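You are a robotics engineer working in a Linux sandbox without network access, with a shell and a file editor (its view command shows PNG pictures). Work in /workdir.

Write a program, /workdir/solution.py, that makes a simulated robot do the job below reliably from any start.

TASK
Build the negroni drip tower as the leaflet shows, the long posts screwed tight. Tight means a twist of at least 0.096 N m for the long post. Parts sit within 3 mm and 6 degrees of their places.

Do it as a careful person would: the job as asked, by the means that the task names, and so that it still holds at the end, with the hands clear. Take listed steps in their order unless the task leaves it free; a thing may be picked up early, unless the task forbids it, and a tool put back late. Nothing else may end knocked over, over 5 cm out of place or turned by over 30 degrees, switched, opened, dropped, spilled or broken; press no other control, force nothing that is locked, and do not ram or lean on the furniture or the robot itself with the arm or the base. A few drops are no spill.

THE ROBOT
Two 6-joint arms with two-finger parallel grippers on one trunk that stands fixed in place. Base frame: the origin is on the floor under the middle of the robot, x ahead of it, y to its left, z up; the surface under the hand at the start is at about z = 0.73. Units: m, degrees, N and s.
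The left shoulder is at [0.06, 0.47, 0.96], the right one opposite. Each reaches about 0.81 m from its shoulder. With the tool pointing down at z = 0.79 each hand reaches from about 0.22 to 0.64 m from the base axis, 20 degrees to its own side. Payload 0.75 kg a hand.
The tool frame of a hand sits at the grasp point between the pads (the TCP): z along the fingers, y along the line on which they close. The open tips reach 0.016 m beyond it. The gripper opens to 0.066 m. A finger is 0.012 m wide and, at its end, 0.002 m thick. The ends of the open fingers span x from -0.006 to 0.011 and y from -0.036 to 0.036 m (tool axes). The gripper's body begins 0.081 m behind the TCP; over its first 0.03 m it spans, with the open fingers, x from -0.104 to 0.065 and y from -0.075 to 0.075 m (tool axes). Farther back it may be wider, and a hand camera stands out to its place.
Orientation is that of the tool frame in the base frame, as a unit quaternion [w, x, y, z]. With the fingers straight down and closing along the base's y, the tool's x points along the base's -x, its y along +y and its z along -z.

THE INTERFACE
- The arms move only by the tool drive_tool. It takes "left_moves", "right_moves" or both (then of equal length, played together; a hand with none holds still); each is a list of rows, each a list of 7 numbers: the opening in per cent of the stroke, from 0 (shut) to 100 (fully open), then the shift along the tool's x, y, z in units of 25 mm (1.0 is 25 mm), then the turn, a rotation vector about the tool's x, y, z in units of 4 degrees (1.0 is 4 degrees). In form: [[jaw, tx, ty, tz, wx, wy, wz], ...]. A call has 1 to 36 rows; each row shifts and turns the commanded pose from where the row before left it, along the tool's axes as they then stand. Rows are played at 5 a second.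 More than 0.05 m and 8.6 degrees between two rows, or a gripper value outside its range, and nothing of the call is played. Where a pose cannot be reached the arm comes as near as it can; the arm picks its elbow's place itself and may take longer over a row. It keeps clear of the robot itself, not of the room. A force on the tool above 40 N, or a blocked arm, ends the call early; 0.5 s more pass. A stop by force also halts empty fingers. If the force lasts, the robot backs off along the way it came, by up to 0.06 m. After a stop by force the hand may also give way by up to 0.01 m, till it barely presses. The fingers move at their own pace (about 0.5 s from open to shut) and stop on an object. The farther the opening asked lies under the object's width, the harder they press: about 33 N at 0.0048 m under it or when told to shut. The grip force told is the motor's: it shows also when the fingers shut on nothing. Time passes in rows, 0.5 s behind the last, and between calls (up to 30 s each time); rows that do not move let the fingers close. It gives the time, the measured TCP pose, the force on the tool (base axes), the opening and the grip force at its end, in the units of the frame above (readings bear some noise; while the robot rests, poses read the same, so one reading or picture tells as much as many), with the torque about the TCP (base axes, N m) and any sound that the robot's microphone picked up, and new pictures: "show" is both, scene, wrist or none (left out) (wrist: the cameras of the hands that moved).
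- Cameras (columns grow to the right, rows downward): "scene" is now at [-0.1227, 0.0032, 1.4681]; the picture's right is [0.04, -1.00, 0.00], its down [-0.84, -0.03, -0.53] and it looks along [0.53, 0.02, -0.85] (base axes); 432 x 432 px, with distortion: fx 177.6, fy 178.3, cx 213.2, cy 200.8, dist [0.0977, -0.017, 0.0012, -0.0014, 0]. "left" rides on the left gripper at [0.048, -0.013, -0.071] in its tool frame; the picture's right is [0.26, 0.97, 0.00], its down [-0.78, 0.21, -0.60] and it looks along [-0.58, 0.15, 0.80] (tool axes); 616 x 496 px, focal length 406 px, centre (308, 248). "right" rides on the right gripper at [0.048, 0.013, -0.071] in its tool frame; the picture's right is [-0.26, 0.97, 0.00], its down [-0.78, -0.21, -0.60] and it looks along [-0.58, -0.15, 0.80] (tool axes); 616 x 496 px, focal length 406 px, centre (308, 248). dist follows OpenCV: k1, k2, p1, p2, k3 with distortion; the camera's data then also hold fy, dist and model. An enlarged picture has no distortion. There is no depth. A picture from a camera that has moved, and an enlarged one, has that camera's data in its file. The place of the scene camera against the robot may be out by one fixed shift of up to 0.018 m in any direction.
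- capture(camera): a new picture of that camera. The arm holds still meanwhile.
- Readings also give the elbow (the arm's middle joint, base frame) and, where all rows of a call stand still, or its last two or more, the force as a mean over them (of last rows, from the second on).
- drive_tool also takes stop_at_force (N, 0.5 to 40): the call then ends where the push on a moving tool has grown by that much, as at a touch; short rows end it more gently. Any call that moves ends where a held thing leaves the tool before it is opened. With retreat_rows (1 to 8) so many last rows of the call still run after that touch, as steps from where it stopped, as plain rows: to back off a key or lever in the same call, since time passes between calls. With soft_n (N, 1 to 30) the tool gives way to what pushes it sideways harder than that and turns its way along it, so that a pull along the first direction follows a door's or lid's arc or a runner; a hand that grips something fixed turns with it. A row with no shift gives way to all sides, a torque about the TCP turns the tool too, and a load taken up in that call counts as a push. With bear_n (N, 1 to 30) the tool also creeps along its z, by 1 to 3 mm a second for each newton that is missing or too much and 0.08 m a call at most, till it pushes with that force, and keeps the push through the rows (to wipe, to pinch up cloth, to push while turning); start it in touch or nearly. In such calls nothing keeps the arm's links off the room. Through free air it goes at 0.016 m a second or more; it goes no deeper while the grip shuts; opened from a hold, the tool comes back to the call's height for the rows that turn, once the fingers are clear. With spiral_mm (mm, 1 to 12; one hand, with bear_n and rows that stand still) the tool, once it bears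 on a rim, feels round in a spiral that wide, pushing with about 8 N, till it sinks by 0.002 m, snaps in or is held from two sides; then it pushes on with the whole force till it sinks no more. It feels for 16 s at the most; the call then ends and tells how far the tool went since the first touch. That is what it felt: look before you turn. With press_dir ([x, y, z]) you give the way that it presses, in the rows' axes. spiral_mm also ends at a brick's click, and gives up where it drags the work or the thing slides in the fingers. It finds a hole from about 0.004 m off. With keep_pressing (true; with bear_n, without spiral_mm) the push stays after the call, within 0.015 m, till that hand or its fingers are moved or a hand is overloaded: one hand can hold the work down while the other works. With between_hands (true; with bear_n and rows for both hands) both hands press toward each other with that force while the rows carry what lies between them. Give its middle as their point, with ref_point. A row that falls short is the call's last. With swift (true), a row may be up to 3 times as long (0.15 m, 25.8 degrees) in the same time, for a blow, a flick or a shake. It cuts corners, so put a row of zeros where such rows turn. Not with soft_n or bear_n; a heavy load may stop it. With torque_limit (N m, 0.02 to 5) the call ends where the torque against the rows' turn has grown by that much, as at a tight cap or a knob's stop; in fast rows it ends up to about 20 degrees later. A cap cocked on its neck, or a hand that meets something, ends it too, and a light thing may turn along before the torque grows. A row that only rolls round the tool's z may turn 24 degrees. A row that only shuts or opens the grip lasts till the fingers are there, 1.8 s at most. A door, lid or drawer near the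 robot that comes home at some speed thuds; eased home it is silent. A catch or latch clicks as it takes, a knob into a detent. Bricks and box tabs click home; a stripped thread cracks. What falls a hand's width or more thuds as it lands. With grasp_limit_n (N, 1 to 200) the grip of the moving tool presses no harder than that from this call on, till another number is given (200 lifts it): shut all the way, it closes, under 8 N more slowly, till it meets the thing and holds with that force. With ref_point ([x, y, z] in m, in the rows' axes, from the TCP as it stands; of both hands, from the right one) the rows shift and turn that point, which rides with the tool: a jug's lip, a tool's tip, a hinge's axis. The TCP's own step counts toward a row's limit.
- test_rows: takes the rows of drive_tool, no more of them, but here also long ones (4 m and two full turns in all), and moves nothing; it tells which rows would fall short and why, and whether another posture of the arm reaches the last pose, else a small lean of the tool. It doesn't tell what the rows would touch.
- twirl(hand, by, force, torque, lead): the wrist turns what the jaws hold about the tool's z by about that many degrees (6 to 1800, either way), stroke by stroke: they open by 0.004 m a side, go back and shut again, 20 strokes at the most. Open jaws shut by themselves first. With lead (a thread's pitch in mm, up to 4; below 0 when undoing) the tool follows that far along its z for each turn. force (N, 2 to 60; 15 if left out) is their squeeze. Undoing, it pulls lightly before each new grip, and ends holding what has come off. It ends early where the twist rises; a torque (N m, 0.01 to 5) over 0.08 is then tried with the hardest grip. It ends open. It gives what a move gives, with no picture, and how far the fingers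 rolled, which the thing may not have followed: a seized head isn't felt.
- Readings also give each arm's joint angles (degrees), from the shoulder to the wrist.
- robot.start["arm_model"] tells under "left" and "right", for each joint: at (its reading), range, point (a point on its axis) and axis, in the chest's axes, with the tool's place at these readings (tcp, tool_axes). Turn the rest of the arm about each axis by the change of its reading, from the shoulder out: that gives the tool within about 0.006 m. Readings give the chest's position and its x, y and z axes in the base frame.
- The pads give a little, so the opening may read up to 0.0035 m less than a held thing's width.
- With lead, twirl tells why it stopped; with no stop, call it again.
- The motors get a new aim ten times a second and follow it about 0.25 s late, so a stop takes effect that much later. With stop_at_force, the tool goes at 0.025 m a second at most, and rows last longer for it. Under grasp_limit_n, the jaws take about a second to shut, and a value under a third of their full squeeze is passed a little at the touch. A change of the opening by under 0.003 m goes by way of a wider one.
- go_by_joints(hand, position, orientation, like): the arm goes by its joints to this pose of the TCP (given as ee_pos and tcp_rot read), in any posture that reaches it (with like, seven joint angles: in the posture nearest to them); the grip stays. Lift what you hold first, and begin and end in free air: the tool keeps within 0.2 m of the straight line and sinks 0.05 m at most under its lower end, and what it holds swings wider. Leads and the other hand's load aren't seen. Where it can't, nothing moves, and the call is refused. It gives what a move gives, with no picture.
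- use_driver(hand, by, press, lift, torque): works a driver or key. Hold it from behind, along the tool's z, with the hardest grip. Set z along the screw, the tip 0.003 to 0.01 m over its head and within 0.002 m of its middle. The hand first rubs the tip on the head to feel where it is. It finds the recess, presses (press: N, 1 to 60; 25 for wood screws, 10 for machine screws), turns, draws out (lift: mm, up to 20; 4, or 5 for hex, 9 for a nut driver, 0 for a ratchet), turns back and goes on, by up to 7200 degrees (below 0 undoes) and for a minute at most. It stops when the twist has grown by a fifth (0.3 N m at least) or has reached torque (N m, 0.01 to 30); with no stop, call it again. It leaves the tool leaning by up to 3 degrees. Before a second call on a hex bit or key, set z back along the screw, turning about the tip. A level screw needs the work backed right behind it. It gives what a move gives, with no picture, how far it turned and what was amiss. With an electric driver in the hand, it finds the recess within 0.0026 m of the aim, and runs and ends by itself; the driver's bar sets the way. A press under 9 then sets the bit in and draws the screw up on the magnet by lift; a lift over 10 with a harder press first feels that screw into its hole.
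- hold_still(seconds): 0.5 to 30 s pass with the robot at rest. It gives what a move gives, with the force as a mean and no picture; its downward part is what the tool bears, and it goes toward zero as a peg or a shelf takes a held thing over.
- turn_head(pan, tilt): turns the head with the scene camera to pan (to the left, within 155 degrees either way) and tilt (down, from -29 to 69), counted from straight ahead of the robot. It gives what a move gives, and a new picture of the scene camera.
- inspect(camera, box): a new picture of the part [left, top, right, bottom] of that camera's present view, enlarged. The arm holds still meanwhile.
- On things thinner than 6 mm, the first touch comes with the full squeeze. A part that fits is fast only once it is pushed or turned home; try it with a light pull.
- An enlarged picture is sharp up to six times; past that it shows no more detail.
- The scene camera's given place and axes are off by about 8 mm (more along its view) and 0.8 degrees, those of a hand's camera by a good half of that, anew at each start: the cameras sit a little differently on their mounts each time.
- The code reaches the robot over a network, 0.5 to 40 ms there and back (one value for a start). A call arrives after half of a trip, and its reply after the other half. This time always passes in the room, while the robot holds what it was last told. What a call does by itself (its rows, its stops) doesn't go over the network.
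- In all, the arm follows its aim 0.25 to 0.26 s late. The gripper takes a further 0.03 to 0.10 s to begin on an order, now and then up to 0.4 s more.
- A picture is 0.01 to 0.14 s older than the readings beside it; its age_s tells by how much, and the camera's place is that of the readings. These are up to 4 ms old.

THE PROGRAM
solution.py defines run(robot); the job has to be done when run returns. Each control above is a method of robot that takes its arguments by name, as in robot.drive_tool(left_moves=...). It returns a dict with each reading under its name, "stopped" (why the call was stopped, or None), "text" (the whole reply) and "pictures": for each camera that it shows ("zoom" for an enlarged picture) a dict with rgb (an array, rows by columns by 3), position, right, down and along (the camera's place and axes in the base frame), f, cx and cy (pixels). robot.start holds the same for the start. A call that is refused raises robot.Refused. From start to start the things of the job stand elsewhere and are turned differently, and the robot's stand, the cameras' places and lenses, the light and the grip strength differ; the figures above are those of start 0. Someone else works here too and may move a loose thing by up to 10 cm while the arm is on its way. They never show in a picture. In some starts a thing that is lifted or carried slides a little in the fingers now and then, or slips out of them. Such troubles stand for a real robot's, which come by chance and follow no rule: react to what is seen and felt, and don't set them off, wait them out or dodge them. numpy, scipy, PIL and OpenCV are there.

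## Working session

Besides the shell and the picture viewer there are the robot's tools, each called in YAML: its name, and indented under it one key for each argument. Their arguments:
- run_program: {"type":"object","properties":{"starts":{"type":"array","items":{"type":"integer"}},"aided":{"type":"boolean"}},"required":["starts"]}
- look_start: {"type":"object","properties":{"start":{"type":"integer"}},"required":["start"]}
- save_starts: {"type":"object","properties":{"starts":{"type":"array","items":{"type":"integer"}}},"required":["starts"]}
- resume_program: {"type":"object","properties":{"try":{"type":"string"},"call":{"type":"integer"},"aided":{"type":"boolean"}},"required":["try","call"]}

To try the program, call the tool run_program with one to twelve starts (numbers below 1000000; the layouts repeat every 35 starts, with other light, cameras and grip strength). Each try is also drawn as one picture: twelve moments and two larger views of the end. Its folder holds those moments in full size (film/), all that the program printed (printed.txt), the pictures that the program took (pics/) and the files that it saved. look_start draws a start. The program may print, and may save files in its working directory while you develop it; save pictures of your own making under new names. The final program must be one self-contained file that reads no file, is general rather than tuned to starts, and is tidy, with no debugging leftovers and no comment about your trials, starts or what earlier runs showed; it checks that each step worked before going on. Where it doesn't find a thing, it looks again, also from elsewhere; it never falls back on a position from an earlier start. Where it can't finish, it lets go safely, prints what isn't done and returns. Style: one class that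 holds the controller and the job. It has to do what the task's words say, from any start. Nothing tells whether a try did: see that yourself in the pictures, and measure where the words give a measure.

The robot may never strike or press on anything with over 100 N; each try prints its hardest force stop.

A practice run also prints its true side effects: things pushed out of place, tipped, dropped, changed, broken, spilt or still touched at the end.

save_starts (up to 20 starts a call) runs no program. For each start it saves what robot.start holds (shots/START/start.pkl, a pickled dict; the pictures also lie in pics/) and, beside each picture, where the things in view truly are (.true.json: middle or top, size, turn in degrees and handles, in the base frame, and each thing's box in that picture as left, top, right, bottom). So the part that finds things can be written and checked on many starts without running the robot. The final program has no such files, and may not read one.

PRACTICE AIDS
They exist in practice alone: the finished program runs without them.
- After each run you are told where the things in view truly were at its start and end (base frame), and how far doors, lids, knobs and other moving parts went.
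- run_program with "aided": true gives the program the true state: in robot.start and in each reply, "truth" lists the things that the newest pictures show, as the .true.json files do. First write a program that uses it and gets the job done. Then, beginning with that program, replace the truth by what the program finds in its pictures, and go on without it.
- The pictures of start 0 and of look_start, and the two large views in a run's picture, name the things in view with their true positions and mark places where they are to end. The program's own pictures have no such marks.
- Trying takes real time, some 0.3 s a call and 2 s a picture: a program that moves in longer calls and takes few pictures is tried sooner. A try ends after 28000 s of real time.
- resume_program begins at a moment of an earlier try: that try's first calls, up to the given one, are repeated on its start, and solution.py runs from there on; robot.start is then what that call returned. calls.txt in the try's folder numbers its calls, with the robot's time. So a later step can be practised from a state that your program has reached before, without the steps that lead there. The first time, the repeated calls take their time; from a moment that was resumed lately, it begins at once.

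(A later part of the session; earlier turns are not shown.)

```bash
cd /workdir && ls && wc -l src/*.py
```

```text
__pycache__
dev
pano
pics
runs
shots
solution.py
src
start0
  412 src/a_geometry.py
  412 src/b_sight.py
  180 src/c_motion.py
  244 src/d_hands.py
  329 src/e_survey.py
  122 src/f_plans.py
   71 src/g_job.py
 1770 total
```

```bash
cd /workdir && cat src/a_geometry.py
```

```text
"""Builds the negroni drip tower.

Lengths are in millimetres and angles in radians unless a name says otherwise.
Poses are 4 x 4 matrices. One Kalman filter holds the errors of the arms and
cameras together with the poses of all things; it is fed by fitting the outlines
of the known shapes to the pictures.
"""
import itertools
from copy import copy
from types import SimpleNamespace as Record

import cv2
import numpy as np
from scipy.linalg import block_diag
from scipy.spatial import ConvexHull
from scipy.spatial.transform import Rotation

DEG = np.pi / 180
TABLE = 730.0
SIDE = {"left": -1, "right": 1}
OTHER = {"left": "right", "right": "left"}
UP = np.array([0.0, 0.0, 1.0])
WORKSPACE = np.array([*itertools.product((190, 820), (-690, 560), (TABLE, TABLE + 60)), (880, 0, TABLE + 280)])
EDGE, BRIGHT_LINE, DARK_LINE = range(3)
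LINE_WIDTH, CLOSE_UP = 1.5, 2.3
BACK, LIFT, HOVER = 58.0, 36.0, 22.0
IN_HAND = [0.3 * DEG, 1.0 * DEG, 0.3 * DEG, 0.8, 0.25, 0.8]
SLID = [0.6 * DEG, 11 * DEG, 0.6 * DEG, 3.0, 0.3, 3.5]
JITTER = [0.06 * DEG] * 3 + [0.2] * 3
MODEL_ERROR = [0.1 * DEG] * 3 + [0.12] * 3


# ---------------------------------------------------------------- geometry

def pose(rotation=np.eye(3), position=(0, 0, 0)):
    result = np.eye(4)
    result[:3, :3], result[:3, 3] = rotation, position
    return result


def shift(x=0.0, y=0.0, z=0.0):
    return pose(position=(x, y, z))


def turn(axis, angle):
    """A rotation about the x, y or z axis (0, 1, 2)."""
    i, j = (axis + 1) % 3, (axis + 2) % 3
    result = np.eye(4)
    result[i, i] = result[j, j] = np.cos(angle)
    result[j, i] = np.sin(angle)
    result[i, j] = -result[j, i]
    return result


def nudge(vector):
    """The pose given by a rotation vector and a shift."""
    return pose(cv2.Rodrigues(np.asarray(vector[:3], float))[0], vector[3:])


def inverse(frame):
    return pose(frame[:3, :3].T, -frame[:3, :3].T @ frame[:3, 3])


def apply(frame, points):
    return np.asarray(points) @ frame[:3, :3].T + frame[:3, 3]


def adjoint(frame):
    """Turns a small nudge in this frame's axes into a twist of the world."""
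    rotation, (x, y, z) = frame[:3, :3], frame[:3, 3]
    result = np.zeros((6, 6))
    result[:3, :3] = result[3:, 3:] = rotation
    result[3:, :3] = np.array([[0, -z, y], [z, 0, -x], [-y, x, 0]]) @ rotation
    return result


def rotation_between(a, b):
    """The rotation vector, in world axes, that takes pose a to pose b."""
    return Rotation.from_matrix(b[:3, :3] @ a[:3, :3].T).as_rotvec()


def between(a, b, part):
    step = Rotation.from_rotvec(rotation_between(a, b) * part).as_matrix()
    return pose(step @ a[:3, :3], a[:3, 3] + part * (b[:3, 3] - a[:3, 3]))


def norm(vectors):
    return np.linalg.norm(vectors, axis=-1)


def unit(vectors):
    return vectors / np.maximum(norm(vectors), 1e-9)[..., None]


def wrap(angle, period=2 * np.pi):
    return (angle + period / 2) % period - period / 2


def yaw_of(frame):
    return np.arctan2(frame[1, 0], frame[0, 0])


def tilt_of(frame):
    return np.arccos(np.clip(frame[2, 2], -1, 1))


def cloud(points):
    """Points with the ball that holds them."""
    centre = (points.min(0) + points.max(0)) / 2
    return Record(points=points, centre=centre, radius=norm(points - centre).max())


def hull(points):
    """A convex body: its corners, their ball and its bounding planes."""
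    points = np.array(points, float)
    outside = ConvexHull(points)
    body = cloud(points[outside.vertices])
    body.planes = np.unique(outside.equations.round(4), axis=0)
    return body


def surround(clouds):
    return Record(clouds=clouds, centres=np.array([c.centre for c in clouds]), radii=np.array([c.radius for c in clouds]))


def body_gaps(body, frame, around):
    """Distances from a convex body at this pose to the clouds near it; the first is the least."""
    near = norm(around.centres - apply(frame, body.centre)) < around.radii + body.radius + 60
    normals = body.planes[:, :3] @ frame[:3, :3].T
    limits = (body.planes[:, 3] - normals @ frame[:3, 3])[:, None]
    return sorted((normals @ around.clouds[n].points.T + limits).max(0).min() for n in np.flatnonzero(near)) or [99.0]


def cuboid(xs, ys, zs):
    return hull(list(itertools.product(xs, ys, zs)))


# ---------------------------------------------------------------- the arms

REACH = 199.7
JOINT_LOW = np.array([-100, -95, 24, -115, 14, -168]) * DEG
JOINT_HIGH = np.array([100, 68, 165, 115, 120, 168]) * DEG
PARKED = np.array([-5, -21, 114, 0, 87, 0]) * DEG
LEVERS = np.array([520, 520, 400, 150, 210, 100])
OPEN = 66.0
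PAD_X, PAD_TIP = 3.5, 16.0
FINGERS = [hull([(x, side * y, z) for z, xs, ys in ((16, (-2, 9), (0, 2)), (-35, (-10.5, 23), (0, 19)),
                                                    (-81, (-17, 30), (0, 38))) for x in xs for y in ys])
           for side in (-1, 1)]
HAND = [cuboid((-30, 32), (-75, 75), (-114, -81)), cuboid((-104, -30), (-25, 25), (-140, -81)),
        cuboid((32, 65), (-28, 28), (-100, -69)), cuboid((-32, 32), (-38, 38), (-215, -114))]
FOREARM = cuboid((-32, 32), (-42, 42), (-25, 325))
UPPER_ARM = cuboid((-35, 90), (-50, 50), (0, 335))
PLATE_FRONT, PLATE_TOP = 180.0, 835.0
PLATE = cuboid((-100, PLATE_FRONT), (-600, 600), (790, PLATE_TOP))
CAMERA_ON_HAND = {hand: turn(2, side * 14.85 * DEG) @ shift(49.7, 0, -71) @ turn(1, -36.64 * DEG) @ turn(2, np.pi / 2)
                  for hand, side in SIDE.items()}


def links(hand, q):
    """The frames behind each of the six joints; the last is the tool's."""
    side = SIDE[hand]
    steps = (shift(60, -470 * side, 960) @ turn(2, side * q[0]), turn(1, q[1]), shift(60, 0, 300) @ turn(1, q[2]),
             shift(z=300) @ turn(2, side * q[3]), turn(1, q[4]), shift(z=REACH) @ turn(2, side * q[5]))
    return list(itertools.accumulate(steps, np.matmul))


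def joints_for(hand, tool):
    """Joint angles, elbow up, that come as near to this tool pose as the arm's length allows."""
    side = SIDE[hand]
    wrist = tool[:3, 3] - REACH * tool[:3, 2] - (60, -470 * side, 960)
    upper, lower, crank = np.hypot(60, 300), 300.0, np.arctan2(60, 300)
    bend = np.arccos(np.clip((wrist @ wrist - upper ** 2 - lower ** 2) / (2 * upper * lower), -1, 1))
    bearing = np.arctan2(wrist[1], wrist[0])
    line = np.arctan2(np.hypot(wrist[0], wrist[1]), wrist[2])
    shoulder = line - np.arctan2(lower * np.sin(bend), upper + lower * np.cos(bend)) - crank
    rest = (turn(2, bearing) @ turn(1, shoulder + bend + crank)).T @ tool
    return np.array([side * bearing, shoulder, bend + crank, side * np.arctan2(rest[1, 2], rest[0, 2]),
                     np.arccos(np.clip(rest[2, 2], -1, 1)), side * np.arctan2(rest[2, 1], -rest[2, 0])])


def joint_lag(q):
    """How far each joint comes to rest from its command after moving down (first row) or up."""
    reach = 306 * np.sin(q[1] + 0.2) + 300 * np.sin(q[1] + q[2]) + 50 * np.sin(q[1] + q[2] + q[4])
    return np.array([[0.12, 0.0043 * reach - 0.15, 0.95, 0.24, 0.3, 0.08],
                     [-0.13, 0.0006 * reach - 0.03, 0.03, -0.2, -0.24, -0.1]]) * DEG


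def joint_room(q):
    """How far the nearest joint is from the end of its usable range."""
    return min((q - JOINT_LOW).min(), (JOINT_HIGH - q).min())


# ---------------------------------------------------------------- shapes

GRID = 0.25


def turned(profile, creases=(), bands=(), rims=(), frame=np.eye(4)):
    """A solid of revolution with its visible circles (radius, height).

    Glass has painted bands, and rims that show from afar as dark lines on the near side or all round.
    """
    profile = np.array(profile, float)
    radius, height = profile.max(0)
    section = np.vstack([profile, profile[::-1] * (-1, 1)])
    filled = np.zeros((int((height + 16) / GRID), int((radius + 16) / GRID)), np.uint8)
    cv2.fillPoly(filled, [np.round((section + 8) / GRID).astype(np.int32)], 1)
    field = (cv2.distanceTransform(1 - filled, cv2.DIST_L2, 3) - cv2.distanceTransform(filled, cv2.DIST_L2, 3)) * GRID
    return Record(round=True, profile=profile, creases=creases, bands=bands, rims=rims, field=field, frame=frame)


def board(length, width, height, holes=(), frame=np.eye(4)):
    """A box lying along x, with holes (x, radius, chamfer) along its middle line."""
    return Record(round=False, size=np.array([length, width, height], float), holes=holes, bands=(), frame=frame)


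def ring(radius, height, step, x=0.0):
    angles = np.linspace(0, 2 * np.pi, max(10, int(2 * np.pi * radius / step)), endpoint=False)
    cos, sin = np.cos(angles), np.sin(angles)
    return np.c_[x + radius * cos, radius * sin, 0 * cos + height], np.c_[-sin, cos, 0 * cos]


def stroke(start, end, step):
    start, end = np.array(start, float), np.array(end, float)
    count = max(1, int(norm(end - start) / step))
    parts = (np.arange(count)[:, None] + 0.5) / count
    return start + parts * (end - start), np.tile(unit(end - start), (count, 1))


def turned_edges(piece, eye, step, close):
    """Yields points, tangents and the look of the piece's edges, as seen from the eye."""
    profile, glass = piece.profile, bool(piece.bands)
    normals = unit(np.diff(profile, axis=0)[:, ::-1] * (1, -1))
    distance, bearing = np.hypot(eye[0], eye[1]), np.arctan2(eye[1], eye[0])

    def facing(normal, points):
        outward = unit(points * (1, 1, 0))
        return ((normal[0] * outward + normal[1] * UP) * unit(eye - points)).sum(1)

    def near_side(radius, height, whole=False):
        points, tangents = ring(radius, height, step)
        near = (facing((1, 0), points) > 0) | whole
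        return points[near], tangents[near]

    side_on = eye[2] - profile[:, 1].max() / 2 < 0.45 * distance
    for radius, height in piece.bands:
        for depth in (0, 2) if close else (1.0 if side_on else 0.5,):
            yield *near_side(radius, height - depth), EDGE if close else BRIGHT_LINE
    for radius, height, whole in piece.rims if not close else ():
        yield *near_side(radius, height, whole and not side_on), DARK_LINE
    for radius, height in piece.creases if close or not glass else ():
        yield *ring(radius, height, step), EDGE
    for k, ((r0, z0), (r1, z1), normal) in enumerate(zip(profile, profile[1:], normals)):
        if r0 > 0 and not glass and (r0, z0) not in piece.creases:
            points, tangents = ring(r0, z0, step)
            outline = facing(normals[k - 1], points) * facing(normal, points) < 0
            yield points[outline], tangents[outline], EDGE
        if normal[0] > 0.3 and z1 - z0 > 2.5 and (not glass or side_on or close and z1 > 25):
            cosine = (r0 - normal[1] / normal[0] * (eye[2] - z0)) / max(distance, 1e-6)
            spacing = step * (1.5 if glass and not side_on else 0.7)
            for angle in bearing + np.arccos(cosine) * np.array([-1, 1]) if abs(cosine) < 1 else ():
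                cos, sin = np.cos(angle), np.sin(angle)
                yield *stroke((r0 * cos, r0 * sin, z0), (r1 * cos, r1 * sin, z1), spacing), EDGE


def board_edges(piece, eye, step, close):
    length, width, height = piece.size
    corners = np.array([(1, 1), (-1, 1), (-1, -1), (1, -1)]) * (length / 2, width / 2)
    seen = [eye[1] > width / 2, eye[0] < -length / 2, eye[1] < -width / 2, eye[0] > length / 2]
    for k in range(4):
        a, b = corners[k], corners[(k + 1) % 4]
        yield *stroke((*a, height), (*b, height), step * min(1, 1.5 * norm(b - a) / length)), EDGE
        if seen[k]:
            yield *stroke((*a, 0), (*b, 0), 2 * step), EDGE
        if seen[k] != seen[k - 1]:
            yield *stroke((*a, 0), (*a, height), step), EDGE
    for x, radius, chamfer in piece.holes if eye[2] > height else ():
        yield *ring(radius + chamfer, height, step * (1.6 if radius > 15 else 0.5 if close else 0.7), x), EDGE


def distance_to(piece, points):
    """Signed distance from points (in the piece's frame) to the piece; only small values are exact."""
    if piece.round:
        rows, columns = piece.field.shape
        row = np.clip((points[..., 2] + 8) / GRID + 0.5, 0, rows - 1).astype(int)
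        column = np.minimum((np.hypot(points[..., 0], points[..., 1]) + 8) / GRID + 0.5, columns - 1).astype(int)
        return piece.field[row, column]
    result = (np.abs(points - (0, 0, piece.size[2] / 2)) - piece.size / 2).max(-1)
    for x, radius, _ in piece.holes:
        result = np.maximum(result, radius - np.hypot(points[..., 0] - x, points[..., 1]))
    return result


def skin(piece, step=5.0):
    """Points spread over the piece's outside."""
    if piece.round:
        top = int(piece.profile[:, 1].argmax()) + 2
        outer = piece.profile[:top]
        levels = [a + t * (b - a) for a, b in zip(outer, outer[1:])
                  for t in np.linspace(0, 1, int(norm(b - a) / step) + 1, endpoint=False)] + [outer[-1]]
        points = np.vstack([ring(radius, height, step)[0] for radius, height in levels])
    else:
        spacing = step * (1.4 if piece.size.max() < 260 else 3)
        axes = [np.linspace(0, 1, int(size / spacing) + 2) for size in piece.size]
        grid = np.array(list(itertools.product(*axes)))
        points = (grid[((grid == 0) | (grid == 1)).any(1)] - (0.5, 0.5, 0)) * piece.size
    return apply(piece.frame, points)


def shape(material, *pieces, grip=None):
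    """A thing's shape. Grip is (width, lowest height for the fingertips, top of the gripped band)."""
    result, first = cloud(np.vstack([skin(piece) for piece in pieces])), pieces[0]
    result.pieces, result.grip, result.height = pieces, grip, result.points[:, 2].max()
    result.material, result.round, result.glass = material, first.round, material == "glass"
    local = apply(inverse(first.frame), result.points)
    face = result.points if first.round else result.points[(local[:, 2] > first.size[2] - 0.1)
                                                           & (distance_to(first, local - UP) < 0)]
    if material == "steel":
        face = np.vstack([ring(radius, result.height - sunk, 4)[0] for radius, sunk in ((24, 0), (9, 7), (4, 7))])
    if material == "paper":
        face = face[face[:, 2] < 60]
    result.level = face[:, 2].mean()
    result.inside = (face + 0.15 * (face.mean(0) - face))[np.random.default_rng(0).permutation(len(face))[:60]]
    result.body = hull(np.vstack([ring(1.05 * r, z, 99)[0] for r, z in first.profile]) if first.round else result.points)
    return result


def leanings(profile):
    """The tilts at which a turned thing can lie: those of the long edges of its section's hull."""
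    section = np.vstack([profile, profile * (-1, 1)])
    corners = section[ConvexHull(section).vertices]
    edges = np.roll(corners, -1, axis=0) - corners
    return sorted(np.arctan2(dz, dr) for dr, dz in edges if dz >= 0 and np.hypot(dr, dz) > 12 and (dz > 0 or dr < 0))


def resting(form, tilt, yaw):
    """The pose of a thing that rests on the plane z = 0 with its middle over the origin."""
    frame = turn(2, yaw) @ turn(1, -tilt)
    return shift(*-apply(frame, form.centre)[:2], -apply(frame, form.points)[:, 2].min()) @ frame


# Ranges of brightness and of the two colour differences, counted from those of the table.
MATERIALS = {
    "table": [((-1.2, -0.14, -0.14), (0.5, 0.12, 0.12))],
    "paper": [((0.05, 0.2, -0.1), (1.2, 0.45, 0.14))],
    "china": [((0.35, 0.2, -0.12), (1.5, 0.42, 0.12))],
    "steel": [((-0.25, 0.3, -0.05), (0.55, 0.5, 0.18)), ((-0.35, 0.92, 0.55), (0.4, 1.5, 1.2))],
    "pale wood": [((-0.05, 0.55, 0.38), (0.7, 0.76, 0.7))],
    "dark wood": [((-1.3, 0.68, 0.25), (-0.08, 1.02, 0.7))],
    "brass": [((-1.3, 0.2, 0.65), (0.2, 0.75, 1.7)), ((-1.6, 0.75, 1.0), (0.0, 1.4, 1.9))],
    "copper": [((-1.8, 0.9, 0.55), (-0.3, 2.4, 1.2))],
}

SPAN = 66.0
SHAPES = {
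    "base": shape("dark wood", board(200, 120, 26, [(-SPAN, 4.2, 0.6), (0, 28, 0.5), (SPAN, 4.2, 0.6)])),
    "dark shelf": shape("dark wood", board(168, 54, 10, [(-SPAN, 5.5, 0.7), (0, 18, 0.7), (SPAN, 5.5, 0.7)]),
                        grip=(54, -3, 10)),
    "pale shelf": shape("pale wood", board(168, 54, 10, [(-SPAN, 5.5, 0.7), (0, 7, 0.7), (SPAN, 5.5, 0.7)]),
                        grip=(54, -3, 10)),
    "long post": shape("dark wood", turned(
        [(0, 0), (4, 0), (4, 12), (10.3, 12), (10.3, 124), (5, 124), (5, 147.5), (3, 150), (0, 150)],
        [(10.3, 12), (10.3, 124), (3, 150)]), grip=(20.6, 88, 124)),
    "short post": shape("dark wood", turned(
        [(0, 16), (5, 16), (5, 0), (10.3, 0), (10.3, 76), (5, 76), (5, 95.5), (3, 98), (0, 98)],
        [(10.3, 0), (10.3, 17), (10.3, 76), (3, 98)]), grip=(20.6, 24, 60)),
    "finial": shape("brass", turned(
        [(0, 13), (5, 13), (5, 0), (9, 0), (9, 19.5), (6.7, 24), (3, 26), (0, 26)], [(9, 0)]), grip=(18, 4, 19.5)),
    "funnel": shape("copper", turned(
        [(0, 0), (8, 0), (8, 16), (15.5, 16), (15.5, 31.5), (15, 32), (12.5, 32), (12.5, 20), (5, 18), (5, 5), (0, 5)],
        [(15.5, 31.5), (12.5, 32), (5, 18)]), grip=(31, 18, 31.5)),
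    "basket": shape("steel", turned(
        [(0, 0), (20, 0), (20, 27), (23.7, 27), (23.7, 36.5), (23.2, 37), (17.5, 37), (16, 35.5), (16, 28), (0, 28)],
        [(23.7, 36.5), (17.5, 37)]), grip=(47.4, 29.5, 36.5)),
    "spreader": shape("china", turned(
        [(0, 0), (15.5, 0), (15.5, 6), (23.5, 6), (23.5, 14), (22.5, 15), (0, 15)], [(23.5, 14)]), grip=(47, 8, 14)),
    "valve": shape("brass", turned(
        [(0, 0), (6.5, 0), (6.5, 20), (14.7, 20), (14.7, 42.3), (14, 43), (12.5, 43), (10.5, 41), (10.5, 30), (0, 30)],
        [(14.7, 42.3), (10.5, 41)]), turned(
        [(0, 0), (2, 0), (2, 7), (4.3, 7), (4.3, 10.3), (0, 10.3)], [(4.3, 10.3)],
        frame=shift(14.5, 0, 24) @ turn(1, np.pi / 2)), grip=(29.4, 30, 42)),
    "lid": shape("dark wood", turned(
        [(0, 0), (23.5, 0), (23.5, 6), (27.7, 6), (27.7, 11), (26.7, 12), (7, 12), (7, 24.5), (5.5, 26), (0, 26)],
        [(27.7, 11), (7, 12), (7, 24.5)]), grip=(14, 14.5, 24.5)),
    "flask": shape("glass", turned(
        [(0, 0), (27, 0), (27, 40), (24, 48), (12, 56), (12, 66), (9, 66), (0, 60)], [(12, 66), (9.5, 66)],
        [(27.2, 17.6), (27.2, 27.6), (27.2, 37.6)], [(10.5, 66, True)]), grip=(54, 16, 40)),
    "chamber": shape("glass", turned(
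        [(0, 0), (17.5, 0), (17.5, 21), (24, 21), (24, 57), (21, 57), (21, 22), (0, 22)], [(24, 57), (21, 57)],
        [(24.2, 34.5), (24.2, 46.5)], [(22.5, 57, True), (23.5, 23, False), (17, 23, True)]), grip=(48, 33, 57)),
    "reservoir": shape("glass", turned(
        [(0, 0), (10, 0), (10, 13), (27, 24), (27, 61), (24, 61), (24, 25), (0, 15)], [(27, 61), (24, 61)],
        [(27.2, 34.5), (27.2, 43.5), (27.2, 52.5)], [(25.5, 61, True), (26.5, 25, False)]), grip=(54, 34, 61)),
    "rack": shape("pale wood", board(230, 60, 22)),
    "long block": shape("pale wood", board(240, 70, 28, [(-85, 8.5, 0), (-10, 18, 0), (75, 10.5, 0)])),
    "small block": shape("pale wood", board(60, 60, 28, [(0, 8, 0)])),
    "shelf rest": shape("pale wood", *(board(14, 168, 14, frame=shift(x)) for x in (-40, 40)), board(66, 14, 8)),
    "leaflet": shape("paper", board(424, 304, 4, frame=turn(0, 60 * DEG) @ shift(y=152))),
}

# The leaflet's steps: each part with its seat on the base (x, z), and how deep it goes in.
SEATS = {"long post 1": (-SPAN, 20, 6), "long post 2": (SPAN, 20, 6), "flask": (0, 20, 6), "funnel": (0, 70, 16),
         "dark shelf": (0, 138, 26), "chamber": (0, 127, 21), "basket": (0, 157, 27), "spreader": (0, 188, 6),
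         "short post 1": (-SPAN, 148, 16), "short post 2": (SPAN, 148, 16), "pale shelf": (0, 224, 22),
         "finial 1": (-SPAN, 234, 12), "finial 2": (SPAN, 234, 12), "valve": (0, 214, 20), "reservoir": (0, 244, 13),
         "lid": (0, 299, 6)}
SCREWED_HOME, RAIL, RECESS = 14.0, 14.0, 20.0
SHELVES = ("dark shelf", "pale shelf")
RACKED = {"long post 1": (-90, 10), "long post 2": (-30, 10), "short post 1": (30, 22), "short post 2": (90, 22)}
FIXTURES = ("leaflet", "rack", "shelf rest", "long block", "small block")
TIPPY = ("reservoir", "valve", "funnel")
```

```bash
cd /workdir && cat src/b_sight.py
```

```text
# ---------------------------------------------------------------- pictures

def project(view, camera, points):
    local = (points - camera[:3, 3]) @ camera[:3, :3]
    return local[..., :2] / np.maximum(local[..., 2:], 1.0) * view.f + view.centre


def colours(rgb):
    """Logarithmic brightness, two colour differences and the blue channel, lightly smoothed."""
    log = cv2.GaussianBlur(np.log(rgb.astype(np.float32) + 12), (0, 0), 0.8)
    red, green, blue = cv2.split(log)
    return cv2.merge([(red + green + blue) / 3, 1.8 * (red - green), 1.2 * ((red + green) / 2 - blue), blue])


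def sample(image, pixels, mode=cv2.INTER_LINEAR):
    pixels = pixels.astype(np.float32)
    return cv2.remap(image, pixels[..., 0], pixels[..., 1], mode, borderMode=cv2.BORDER_REPLICATE)


def edge_maps(image, scale, looks):
    """For each look and each of eight directions, how clearly such an edge or line crosses each pixel."""
    dx, dy = (cv2.Sobel(image[..., :3], cv2.CV_32F, *order, scale=0.25) for order in ((1, 0), (0, 1)))
    xx, xy, yy = (dx * dx).sum(2), (dx * dy).sum(2), (dy * dy).sum(2)
    blue, reach = cv2.GaussianBlur(image[..., 3], (0, 0), 0.5), LINE_WIDTH * scale / 2 + 1.6
    maps = []
    for look in range(looks):
        planes = []
        for angle in np.arange(8) * np.pi / 8:
            cos, sin = np.cos(angle), np.sin(angle)
            if look == EDGE:
                planes.append(np.sqrt(np.maximum(xx * cos * cos + 2 * xy * cos * sin + yy * sin * sin, 0)))
            else:
                line = blue if look == BRIGHT_LINE else -blue
                sides = [cv2.warpAffine(line, np.float32([[1, 0, way * cos], [0, 1, way * sin]]), line.shape[::-1],
                                        borderMode=cv2.BORDER_REPLICATE) for way in (-reach, reach)]
                planes.append(line - np.maximum(*sides))
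        maps += [np.maximum(planes[k] - 0.7 * np.maximum(planes[k - 4], 0), 0) for k in range(8)]
    return [(m * m / (m * m + 0.07 ** 2)).astype(np.float32) for m in maps]


def spread(maps, radius):
    """The maps widened by a radius in pixels, less their local mean so that clutter does not score."""
    result = []
    for plane in maps:
        if radius >= 2:
            plane = cv2.dilate(cv2.blur(plane, (2, 2)), np.ones((int(radius) + 1,) * 2, np.uint8))
        size = int(6 * radius + 7) | 1
        result.append(cv2.GaussianBlur(plane, (0, 0), 0.6 * radius) - 0.8 * cv2.blur(plane, (size, size)))
    return np.array(result)


def map_index(normals, looks):
    return np.round(np.arctan2(normals[:, 1], normals[:, 0]) / (np.pi / 8)).astype(int) % 8 + 8 * looks


def find_edges(image, pixels, normals, looks, scale, window):
    """For each outline point: the offset along its normal of the likeliest edge, and that edge's strength."""
    flank = int(round(LINE_WIDTH * min(scale, CLOSE_UP) + 3.2))
    offsets = np.arange(-2 * window - flank, 2 * window + flank + 1) / 2
    along = normals[:, ::-1] * (1, -1)
    line = pixels[:, None] + offsets[:, None] * normals[:, None]
    profile = sum(sample(image, line + way * along[:, None]) for way in (-1.4, 0, 1.4)) / 3
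    slope = norm(profile[:, flank + 2:2 - flank, :3] - profile[:, flank - 2:-2 - flank, :3])
    blue = cv2.GaussianBlur(profile[..., 3], (7, 1), 1.0) * np.where(looks == DARK_LINE, -1, 1)[:, None]
    ridge = blue[:, flank:-flank] - np.maximum(blue[:, :-2 * flank], blue[:, 2 * flank:])
    noise = np.percentile(slope, 25, axis=1, keepdims=True)
    strength = np.where(looks[:, None] == EDGE, slope, ridge) - np.minimum(noise, 1.5 * np.median(noise)) + 0.012
    offsets = offsets[flank:-flank]
    peaks = (strength[:, 1:-1] >= strength[:, :-2]) & (strength[:, 1:-1] >= strength[:, 2:])
    merit = peaks * np.minimum(strength[:, 1:-1], 0.25) * np.exp(-(offsets[1:-1] / window) ** 2)
    row, best = np.arange(len(pixels)), merit.argmax(1) + 1
    before, top, after = (strength[row, best + k] for k in (-1, 0, 1))
    fine = np.clip(0.5 * (before - after) / np.minimum(before - 2 * top + after, -1e-6), -1, 1)
    return offsets[best] + fine / 2, top * peaks[row, best - 1]


def behind(body, eye, points, margin):
    """Whether the sight lines from the eye to the points (in the body's frame) pass through the convex body."""
    start = body.planes[:, :3] @ eye + body.planes[:, 3] - margin
    rate = (points - eye) @ body.planes[:, :3].T
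    crossing = -start / np.where(np.abs(rate) < 1e-9, 1e-9, rate)
    enter = np.where(rate < 0, crossing, 0).max(1)
    leave = np.where(rate >= 0, crossing, 1).min(1)
    return enter < leave


def material_maps(image):
    """For each material, how well each pixel's colour suits it."""
    pixels = image[::4, ::4, :3].reshape(-1, 3)
    pixels = pixels[pixels[:, 0] > np.percentile(pixels[:, 0], 90) - 1.0]
    greenest = np.median(pixels[pixels[:, 1] <= np.percentile(pixels[:, 1], 15)], axis=0)
    colour = image[..., :3] - np.median(pixels[norm((pixels - greenest)[:, 1:]) < 0.12], axis=0)
    maps = {name: np.max([np.clip(1 - np.maximum(np.float32(low) - colour, colour - np.float32(high)).max(2) / 0.08, 0, 1)
                          for low, high in ranges], axis=0) for name, ranges in MATERIALS.items()}
    blue = image[..., 3]
    lines = blue - cv2.morphologyEx(blue, cv2.MORPH_OPEN, np.ones((5, 5), np.uint8))
    colourless = (colour[..., 1] < 0.55) & (colour[..., 2] < 0.35)
    maps["glass"] = cv2.dilate(np.clip(lines / 0.05 - 1, 0, 1) * colourless, np.ones((5, 5), np.uint8))
    return maps


class Failure(Exception):
    """A step could not be done."""


class Missing(Failure):
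    """A thing is not where it was thought to be."""


class TowerBuilder:
    """Holds the estimate of the world, the arm controller and the job."""

    def __init__(self, robot):
        self.robot = robot
        self.random = np.random.default_rng(0)
        self.mean, self.covariance = np.zeros(0), np.zeros((0, 0))
        self.things, self.arms = {}, {}
        self.scene = Record(mount=self.new_state([1.0 * DEG] * 3 + [11.0] * 3), given=np.eye(4))
        for hand in SIDE:
            self.arms[hand] = Record(
                offsets=self.new_state(np.array([1.0, 0.6, 0.8, 2.5, 2.5, 2.0]) * DEG), stand=self.new_state([7.0] * 3),
                mount=self.new_state([0.45 * DEG] * 3 + [3.5] * 3), jitter=self.new_state(JITTER),
                exact=False, held=None, jaw=OPEN, bias=np.zeros((2, 6)), way=np.zeros(6, int))
        for name in ("base", *FIXTURES, *SEATS):
            kind = name.rstrip(" 12")
            self.things[name] = Record(kind=kind, shape=SHAPES[kind], index=self.new_state(np.zeros(6)),
                                       frame=np.eye(4), parent=None, lost=True, hints=[], tight=False)
        self.table_outline = self.site = self.label_side = None
        self.calibrated = False
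        self.take(robot.start)
        for arm in self.arms.values():
            arm.command = arm.read

    # ------------------------------------------------------------ the estimate

    def new_state(self, deviations):
        """Adds unknowns to the filter and gives their indices."""
        index = np.arange(len(self.mean), len(self.mean) + len(deviations))
        self.mean = np.pad(self.mean, (0, len(index)))
        self.covariance = np.pad(self.covariance, (0, len(index)))
        self.forget(index, deviations)
        return index

    def forget(self, index, deviations):
        self.mean[index] = self.covariance[index, :] = self.covariance[:, index] = 0
        self.covariance[index, index] = np.square(deviations)

    def fade(self, index, deviations, kept):
        """Keeps only a part of what is known of these unknowns."""
        self.mean[index] *= kept
        self.covariance[index, :] *= kept
        self.covariance[:, index] *= kept
        self.covariance[index, index] += (1 - kept ** 2) * np.square(deviations)

    def put(self, name, frame, deviations, parent=None, pivot=None):
        """Starts a thing afresh at a pose within its parent: the world (None), a hand or another thing.

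        The deviations are turns about the pivot and shifts, both in the parent's axes.
        """
        thing = self.things[name]
        thing.frame, thing.parent, thing.lost = frame, parent, False
        self.forget(thing.index, np.zeros(6))
        self.doubt(name, deviations, pivot)

    def doubt(self, name, deviations, pivot=None):
        """Adds to the uncertainty of a thing's pose."""
        thing = self.things[name]
        pivot = apply(thing.frame, thing.shape.centre) if pivot is None else pivot
        ways = adjoint(inverse(thing.frame) @ shift(*pivot)) * deviations
        self.covariance[np.ix_(thing.index, thing.index)] += ways @ ways.T

    def saved(self):
        return self.mean.copy(), self.covariance.copy(), {name: copy(thing) for name, thing in self.things.items()}

    def restore(self, state):
        self.mean, self.covariance = state[0].copy(), state[1].copy()
        for name, thing in state[2].items():
            vars(self.things[name]).update(vars(thing))

    def locate(self, name):
        """The true pose of a hand's tool or of a thing, and how it twists with the unknowns."""
        change = np.zeros((6, len(self.mean)))
        if name is None:
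            return np.eye(4), change
        if name in SIDE:
            return self.locate_tool(name, self.arms[name].q)
        thing = self.things[name]
        parent, change = self.locate(thing.parent)
        change[:, thing.index] = adjoint(parent @ thing.frame)
        return parent @ thing.frame @ nudge(self.mean[thing.index]), change

    def locate_tool(self, hand, q):
        arm, side = self.arms[hand], SIDE[hand]
        frames = [shift(*self.mean[arm.stand]) @ frame for frame in links(hand, q + self.mean[arm.offsets])]
        change = np.zeros((6, len(self.mean)))
        for index, frame, axis in zip(arm.offsets, frames, (2, 1, 1, 2, 1, 2)):
            change[:, index] = adjoint(frame)[:, axis] * (side if axis == 2 else 1)
        change[3:, arm.stand] = np.eye(3)
        change[:, arm.jitter] = adjoint(frames[-1])
        return frames[-1] @ nudge(self.mean[arm.jitter]), change

    def where(self, name):
        return self.locate(name)[0]

    def locate_camera(self, camera, q=None):
        if camera == "scene":
            nominal, change, index = self.scene.given, self.locate(None)[1], self.scene.mount
        else:
            tool, change = self.locate_tool(camera, self.arms[camera].q if q is None else q)
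            nominal, index = tool @ CAMERA_ON_HAND[camera], self.arms[camera].mount
        change[:, index] = adjoint(nominal)
        return nominal @ nudge(self.mean[index]), change

    def take(self, reply):
        """Takes over the readings of a reply, and gives views of its pictures."""
        for hand, arm in self.arms.items():
            if hand + "_ee_pos" in reply:
                rotation = Rotation.from_quat(np.roll(reply[hand + "_tcp_rot"], -1)).as_matrix()
                arm.read = pose(rotation, 1000 * np.array(reply[hand + "_ee_pos"]))
                arm.q = joints_for(hand, arm.read)
                arm.gap, arm.squeeze = 1000 * reply[hand + "_finger_gap"], reply[hand + "_finger_force"]
                arm.force, arm.torque = np.array(reply[hand + "_force"]), np.array(reply[hand + "_torque"])
        return {camera: self.view_of(camera, picture) for camera, picture in reply.get("pictures", {}).items()
                if camera != "zoom"}

    def view_of(self, camera, picture):
        axes = Rotation.from_matrix(np.array([picture[key] for key in ("right", "down", "along")]).T).as_matrix()
        if camera == "scene":
            self.scene.given = pose(axes, 1000 * np.array(picture["position"]))
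        else:
            arm = self.arms[camera]
            arm.read = pose(axes @ CAMERA_ON_HAND[camera][:3, :3].T, arm.read[:3, 3])
            arm.q = joints_for(camera, arm.read)
        return Record(camera=camera, rgb=picture["rgb"], image=colours(picture["rgb"]), f=picture["f"],
                      centre=np.array([picture["cx"], picture["cy"]]) - 0.5)

    # ------------------------------------------------------------ fitting shapes to pictures

    def bodies(self, hand, q=None, gap=None):
        """The convex bodies of an arm with their frames: fingers, hand, forearm, upper arm."""
        arm = self.arms[hand]
        q, gap = arm.q if q is None else q, arm.gap if gap is None else gap
        stand = shift(*self.mean[arm.stand])
        frames = [stand @ frame for frame in links(hand, q + self.mean[arm.offsets])]
        tool = frames[-1]
        return ([(finger, tool @ shift(y=side * gap / 2)) for finger, side in zip(FINGERS, (-1, 1))]
                + [(body, tool) for body in HAND] + [(FOREARM, frames[3] @ shift(z=-300)), (UPPER_ARM, frames[1])])

    def screened(self, eye, points, name):
        """Which points of a thing lie behind the thing itself, and which behind other things."""
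        by_itself, by_others = np.zeros(len(points), bool), behind(PLATE, eye, points, 3.0)
        rays = unit(eye - points)
        for other, thing in self.things.items():
            if thing.shape.glass or thing.lost and other != name:
                continue
            frame, result = self.where(other), by_itself if other == name else by_others
            offset = apply(frame, thing.shape.centre) - points
            nearest = (offset * rays).sum(1)
            radius = thing.shape.radius + 1
            close = ~result & (nearest > -radius) & (norm(offset - nearest[:, None] * rays) < radius)
            if close.any():
                first = np.maximum(nearest[close] - radius, 0.9 if other == name else 3.0)
                depths = first[:, None] + np.linspace(0, 1, 56) ** 1.3 * (nearest[close] + radius - first)[:, None]
                probes = points[close, None] + depths[..., None] * rays[close, None]
                for piece in thing.shape.pieces:
                    inside = distance_to(piece, apply(inverse(frame @ piece.frame), probes)).min(1)
                    result[close] |= inside < (-0.4 if other == name else 0.4)
        return by_itself, by_others

    def hidden(self, view, eye, points, name):
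        """The same, with the arms among the other things."""
        by_itself, by_others = self.screened(eye, points, name)
        for hand in SIDE:
            own = hand == view.camera
            for body, frame in self.bodies(hand)[:2 if own else None]:
                back = inverse(frame)
                by_others |= behind(body, apply(back, eye), apply(back, points), 1.0 if own else 3.0)
        return by_itself, by_others

    def in_view(self, view, name):
        shape = self.things[name].shape
        camera = self.locate_camera(view.camera)[0]
        local = apply(inverse(camera) @ self.where(name), shape.points[::7])
        pixels = project(view, np.eye(4), local)
        return ((pixels > 0) & (pixels < view.image.shape[1::-1]) & (local[:, 2:] > 20)).all(1).sum() > 2

    def outline(self, view, name, occlusion=True):
        """Points on the visible edges of a thing, in its own frame, with their tangents."""
        thing, camera = self.things[name], self.locate_camera(view.camera)[0]
        frame, eye = self.where(name), camera[:3, 3]
        scale = view.f / norm(apply(frame, thing.shape.centre) - eye)
        step = max(3.0 / scale, thing.shape.radius / 28, 1.2)
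        parts = []
        for piece in thing.shape.pieces:
            edges = turned_edges if piece.round else board_edges
            for points, tangents, look in edges(piece, apply(inverse(frame @ piece.frame), eye), step, scale > CLOSE_UP):
                parts.append(np.c_[apply(piece.frame, points), tangents @ piece.frame[:3, :3].T,
                                   np.full(len(points), look)])
        parts, share = np.vstack(parts), 1.0
        if occlusion:
            world = apply(frame, parts[:, :3])
            pixels = project(view, camera, world)
            keep = (pixels > 3).all(1) & (pixels < np.array(view.image.shape[1::-1]) - 4).all(1)
            by_itself, by_others = self.hidden(view, eye, world, name)
            keep &= ((world - eye) @ camera[:3, 2] > 20) & ~by_itself & ~by_others
            parts, share = parts[keep], keep.sum() / max((~by_itself).sum(), 1)
        return Record(name=name, points=parts[:, :3], tangents=parts[:, 3:6], looks=parts[:, 6].astype(int),
                      scale=scale, share=share)

    def trace(self, view, outline):
        """An outline's pixels and normals, their motion with a nudge of the thing, and that nudge's unknowns."""
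        camera, camera_change = self.locate_camera(view.camera)
        frame, change = self.locate(outline.name)
        relative = inverse(camera) @ frame
        local = apply(relative, outline.points)
        lens = np.zeros((len(local), 2, 3))
        lens[:, 0, 0] = lens[:, 1, 1] = 1
        lens[:, :, 2] = -local[:, :2] / local[:, 2:]
        lens = lens * (view.f / local[:, 2])[:, None, None] @ relative[:3, :3]
        tangents = unit(np.einsum("nij,nj->ni", lens, outline.tangents))
        arms = outline.points - self.things[outline.name].shape.centre
        motion = np.concatenate([np.cross(arms[:, None], lens), lens], axis=2)
        centre = frame @ shift(*self.things[outline.name].shape.centre)
        return Record(pixels=local[:, :2] / local[:, 2:] * view.f + view.centre, normals=tangents[:, ::-1] * (1, -1),
                      motion=motion, change=adjoint(inverse(centre)) @ (change - camera_change))

    def search(self, view, outlines, most):
        """Moves the estimate, within its uncertainty and so many pixels, to where the outlines best meet the picture's edges."""
        traces = [self.trace(view, outline) for outline in outlines]
        change = np.vstack([trace.change for trace in traces])
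        variances, ways = np.linalg.eigh(change @ self.covariance @ change.T)
        ways = ways[:, variances > 1e-12] / np.sqrt(variances[variances > 1e-12])
        states = self.covariance @ change.T @ ways
        stride = 1 + sum(len(outline.points) for outline in outlines) // 400
        moves = np.vstack([trace.motion @ (trace.change @ states) for trace in traces])[::stride]
        pixels = np.vstack([trace.pixels for trace in traces])[::stride]
        planes = np.concatenate([map_index(trace.normals, outline.looks)
                                 for trace, outline in zip(traces, outlines)])[::stride]
        _, sizes, axes = np.linalg.svd(moves.reshape(-1, moves.shape[2]) / np.sqrt(len(moves)), full_matrices=False)
        if sizes[0] < 0.7:
            return
        axes, sizes = axes[sizes > 0.3], sizes[sizes > 0.3]
        axes, sizes = axes * np.minimum(most / sizes, 1)[:, None], np.minimum(sizes, most)
        moves, states = (moves @ axes.T).astype(np.float32), states @ axes.T
        margin = 3.5 * norm(sizes) + 20
        low = np.maximum(pixels.min(0) - margin, 0).astype(int)
        high = np.minimum(pixels.max(0) + margin, view.image.shape[1::-1]).astype(int)
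        maps = edge_maps(view.image[low[1]:high[1], low[0]:high[0]], min(outlines[0].scale, CLOSE_UP), planes.max() // 8 + 1)
        radius = 2.0 ** np.clip(np.round(np.log2(sizes[0] / 5)), 0, 3)
        guesses = self.random.normal(size=(int(np.clip(400 * sizes[0], 1000, 9000)), len(sizes))) * 1.25
        guesses[0] = 0
        while radius >= 1:
            field = np.pad(spread(maps, radius), ((0, 0), (1, 1), (1, 1)))
            for reach in (1.0, 0.6, 0.35):
                at = (pixels - low + 1.5).astype(np.float32) + np.tensordot(guesses.astype(np.float32), moves, (1, 2))
                at = np.clip(at, 0, high - low + 1).astype(np.int32)
                scores = field[planes, at[..., 1], at[..., 0]].mean(1) - 0.003 * (guesses ** 2).sum(1)
                best = guesses[np.argsort(-scores)[:int(20 * radius)]]
                steps = self.random.normal(size=(900, len(sizes))) * np.minimum(reach * radius * 1.3 / sizes, 0.7)
                guesses = np.vstack([best, best[self.random.integers(len(best), size=900)] + steps])
            radius /= 2
        self.mean = self.mean + states @ best[0]

    def refine(self, view, outlines, prior, window):
        """One step of the filter from the edges near the outlines. Gives the covariance and each one's support."""
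        changes, weights, pulls, support = [], [], [], {}
        for outline in outlines:
            trace = self.trace(view, outline)
            offsets, strength = find_edges(view.image, trace.pixels, trace.normals, outline.looks,
                                           outline.scale, window + int(outline.scale / 3))
            tolerance = max(0.3 * window, 0.25 * outline.scale)
            weight = np.clip((strength - 0.025) / 0.05, 0, 1) / (1 + (offsets / tolerance) ** 2) ** 2
            support[outline.name] = np.mean((strength > 0.04) & (np.abs(offsets) < max(1.1, 0.45 * outline.scale)))
            weight *= min(1.0, 80 / len(weight)) / max(0.6, 0.2 * outline.scale) ** 2
            rows = np.einsum("ni,nij->nj", trace.normals, trace.motion)
            information = rows.T @ (rows * weight[:, None])
            floor = np.linalg.inv(np.eye(6) + information @ np.diag(np.square(MODEL_ERROR)))
            changes.append(trace.change)
            weights.append(floor @ information)
            pulls.append(floor @ rows.T @ (weight * offsets))
        change, weight = np.vstack(changes), block_diag(*weights)
        gain = self.covariance @ change.T @ np.linalg.inv(np.eye(len(change))
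                                                          + weight @ change @ self.covariance @ change.T)
        self.mean = prior + gain @ (np.concatenate(pulls) + weight @ change @ (self.mean - prior))
        covariance = self.covariance - gain @ weight @ change @ self.covariance
        return (covariance + covariance.T) / 2, support

    def observe(self, view, names, least=0.42, most=99.0):
        """Fits things to a view together. Gives their support: None where too little of them can be seen."""
        prior = self.mean.copy()

        def outlines_of(names):
            outlines = (self.outline(view, name) for name in names if self.in_view(view, name))
            return [outline for outline in outlines if len(outline.points) >= 22]

        outlines = outlines_of(names)
        result = dict.fromkeys(names)
        if outlines:
            self.search(view, outlines, most)
            outlines = outlines_of(names)
        while outlines:
            for window in (3, 3, 2, 2):
                covariance, support = self.refine(view, outlines, prior, window)
            result.update(support)
            if min(support.values()) >= least:
                self.covariance = covariance
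                return result
            outlines = [outline for outline in outlines if support[outline.name] >= least]
        self.mean = prior
        return result
```

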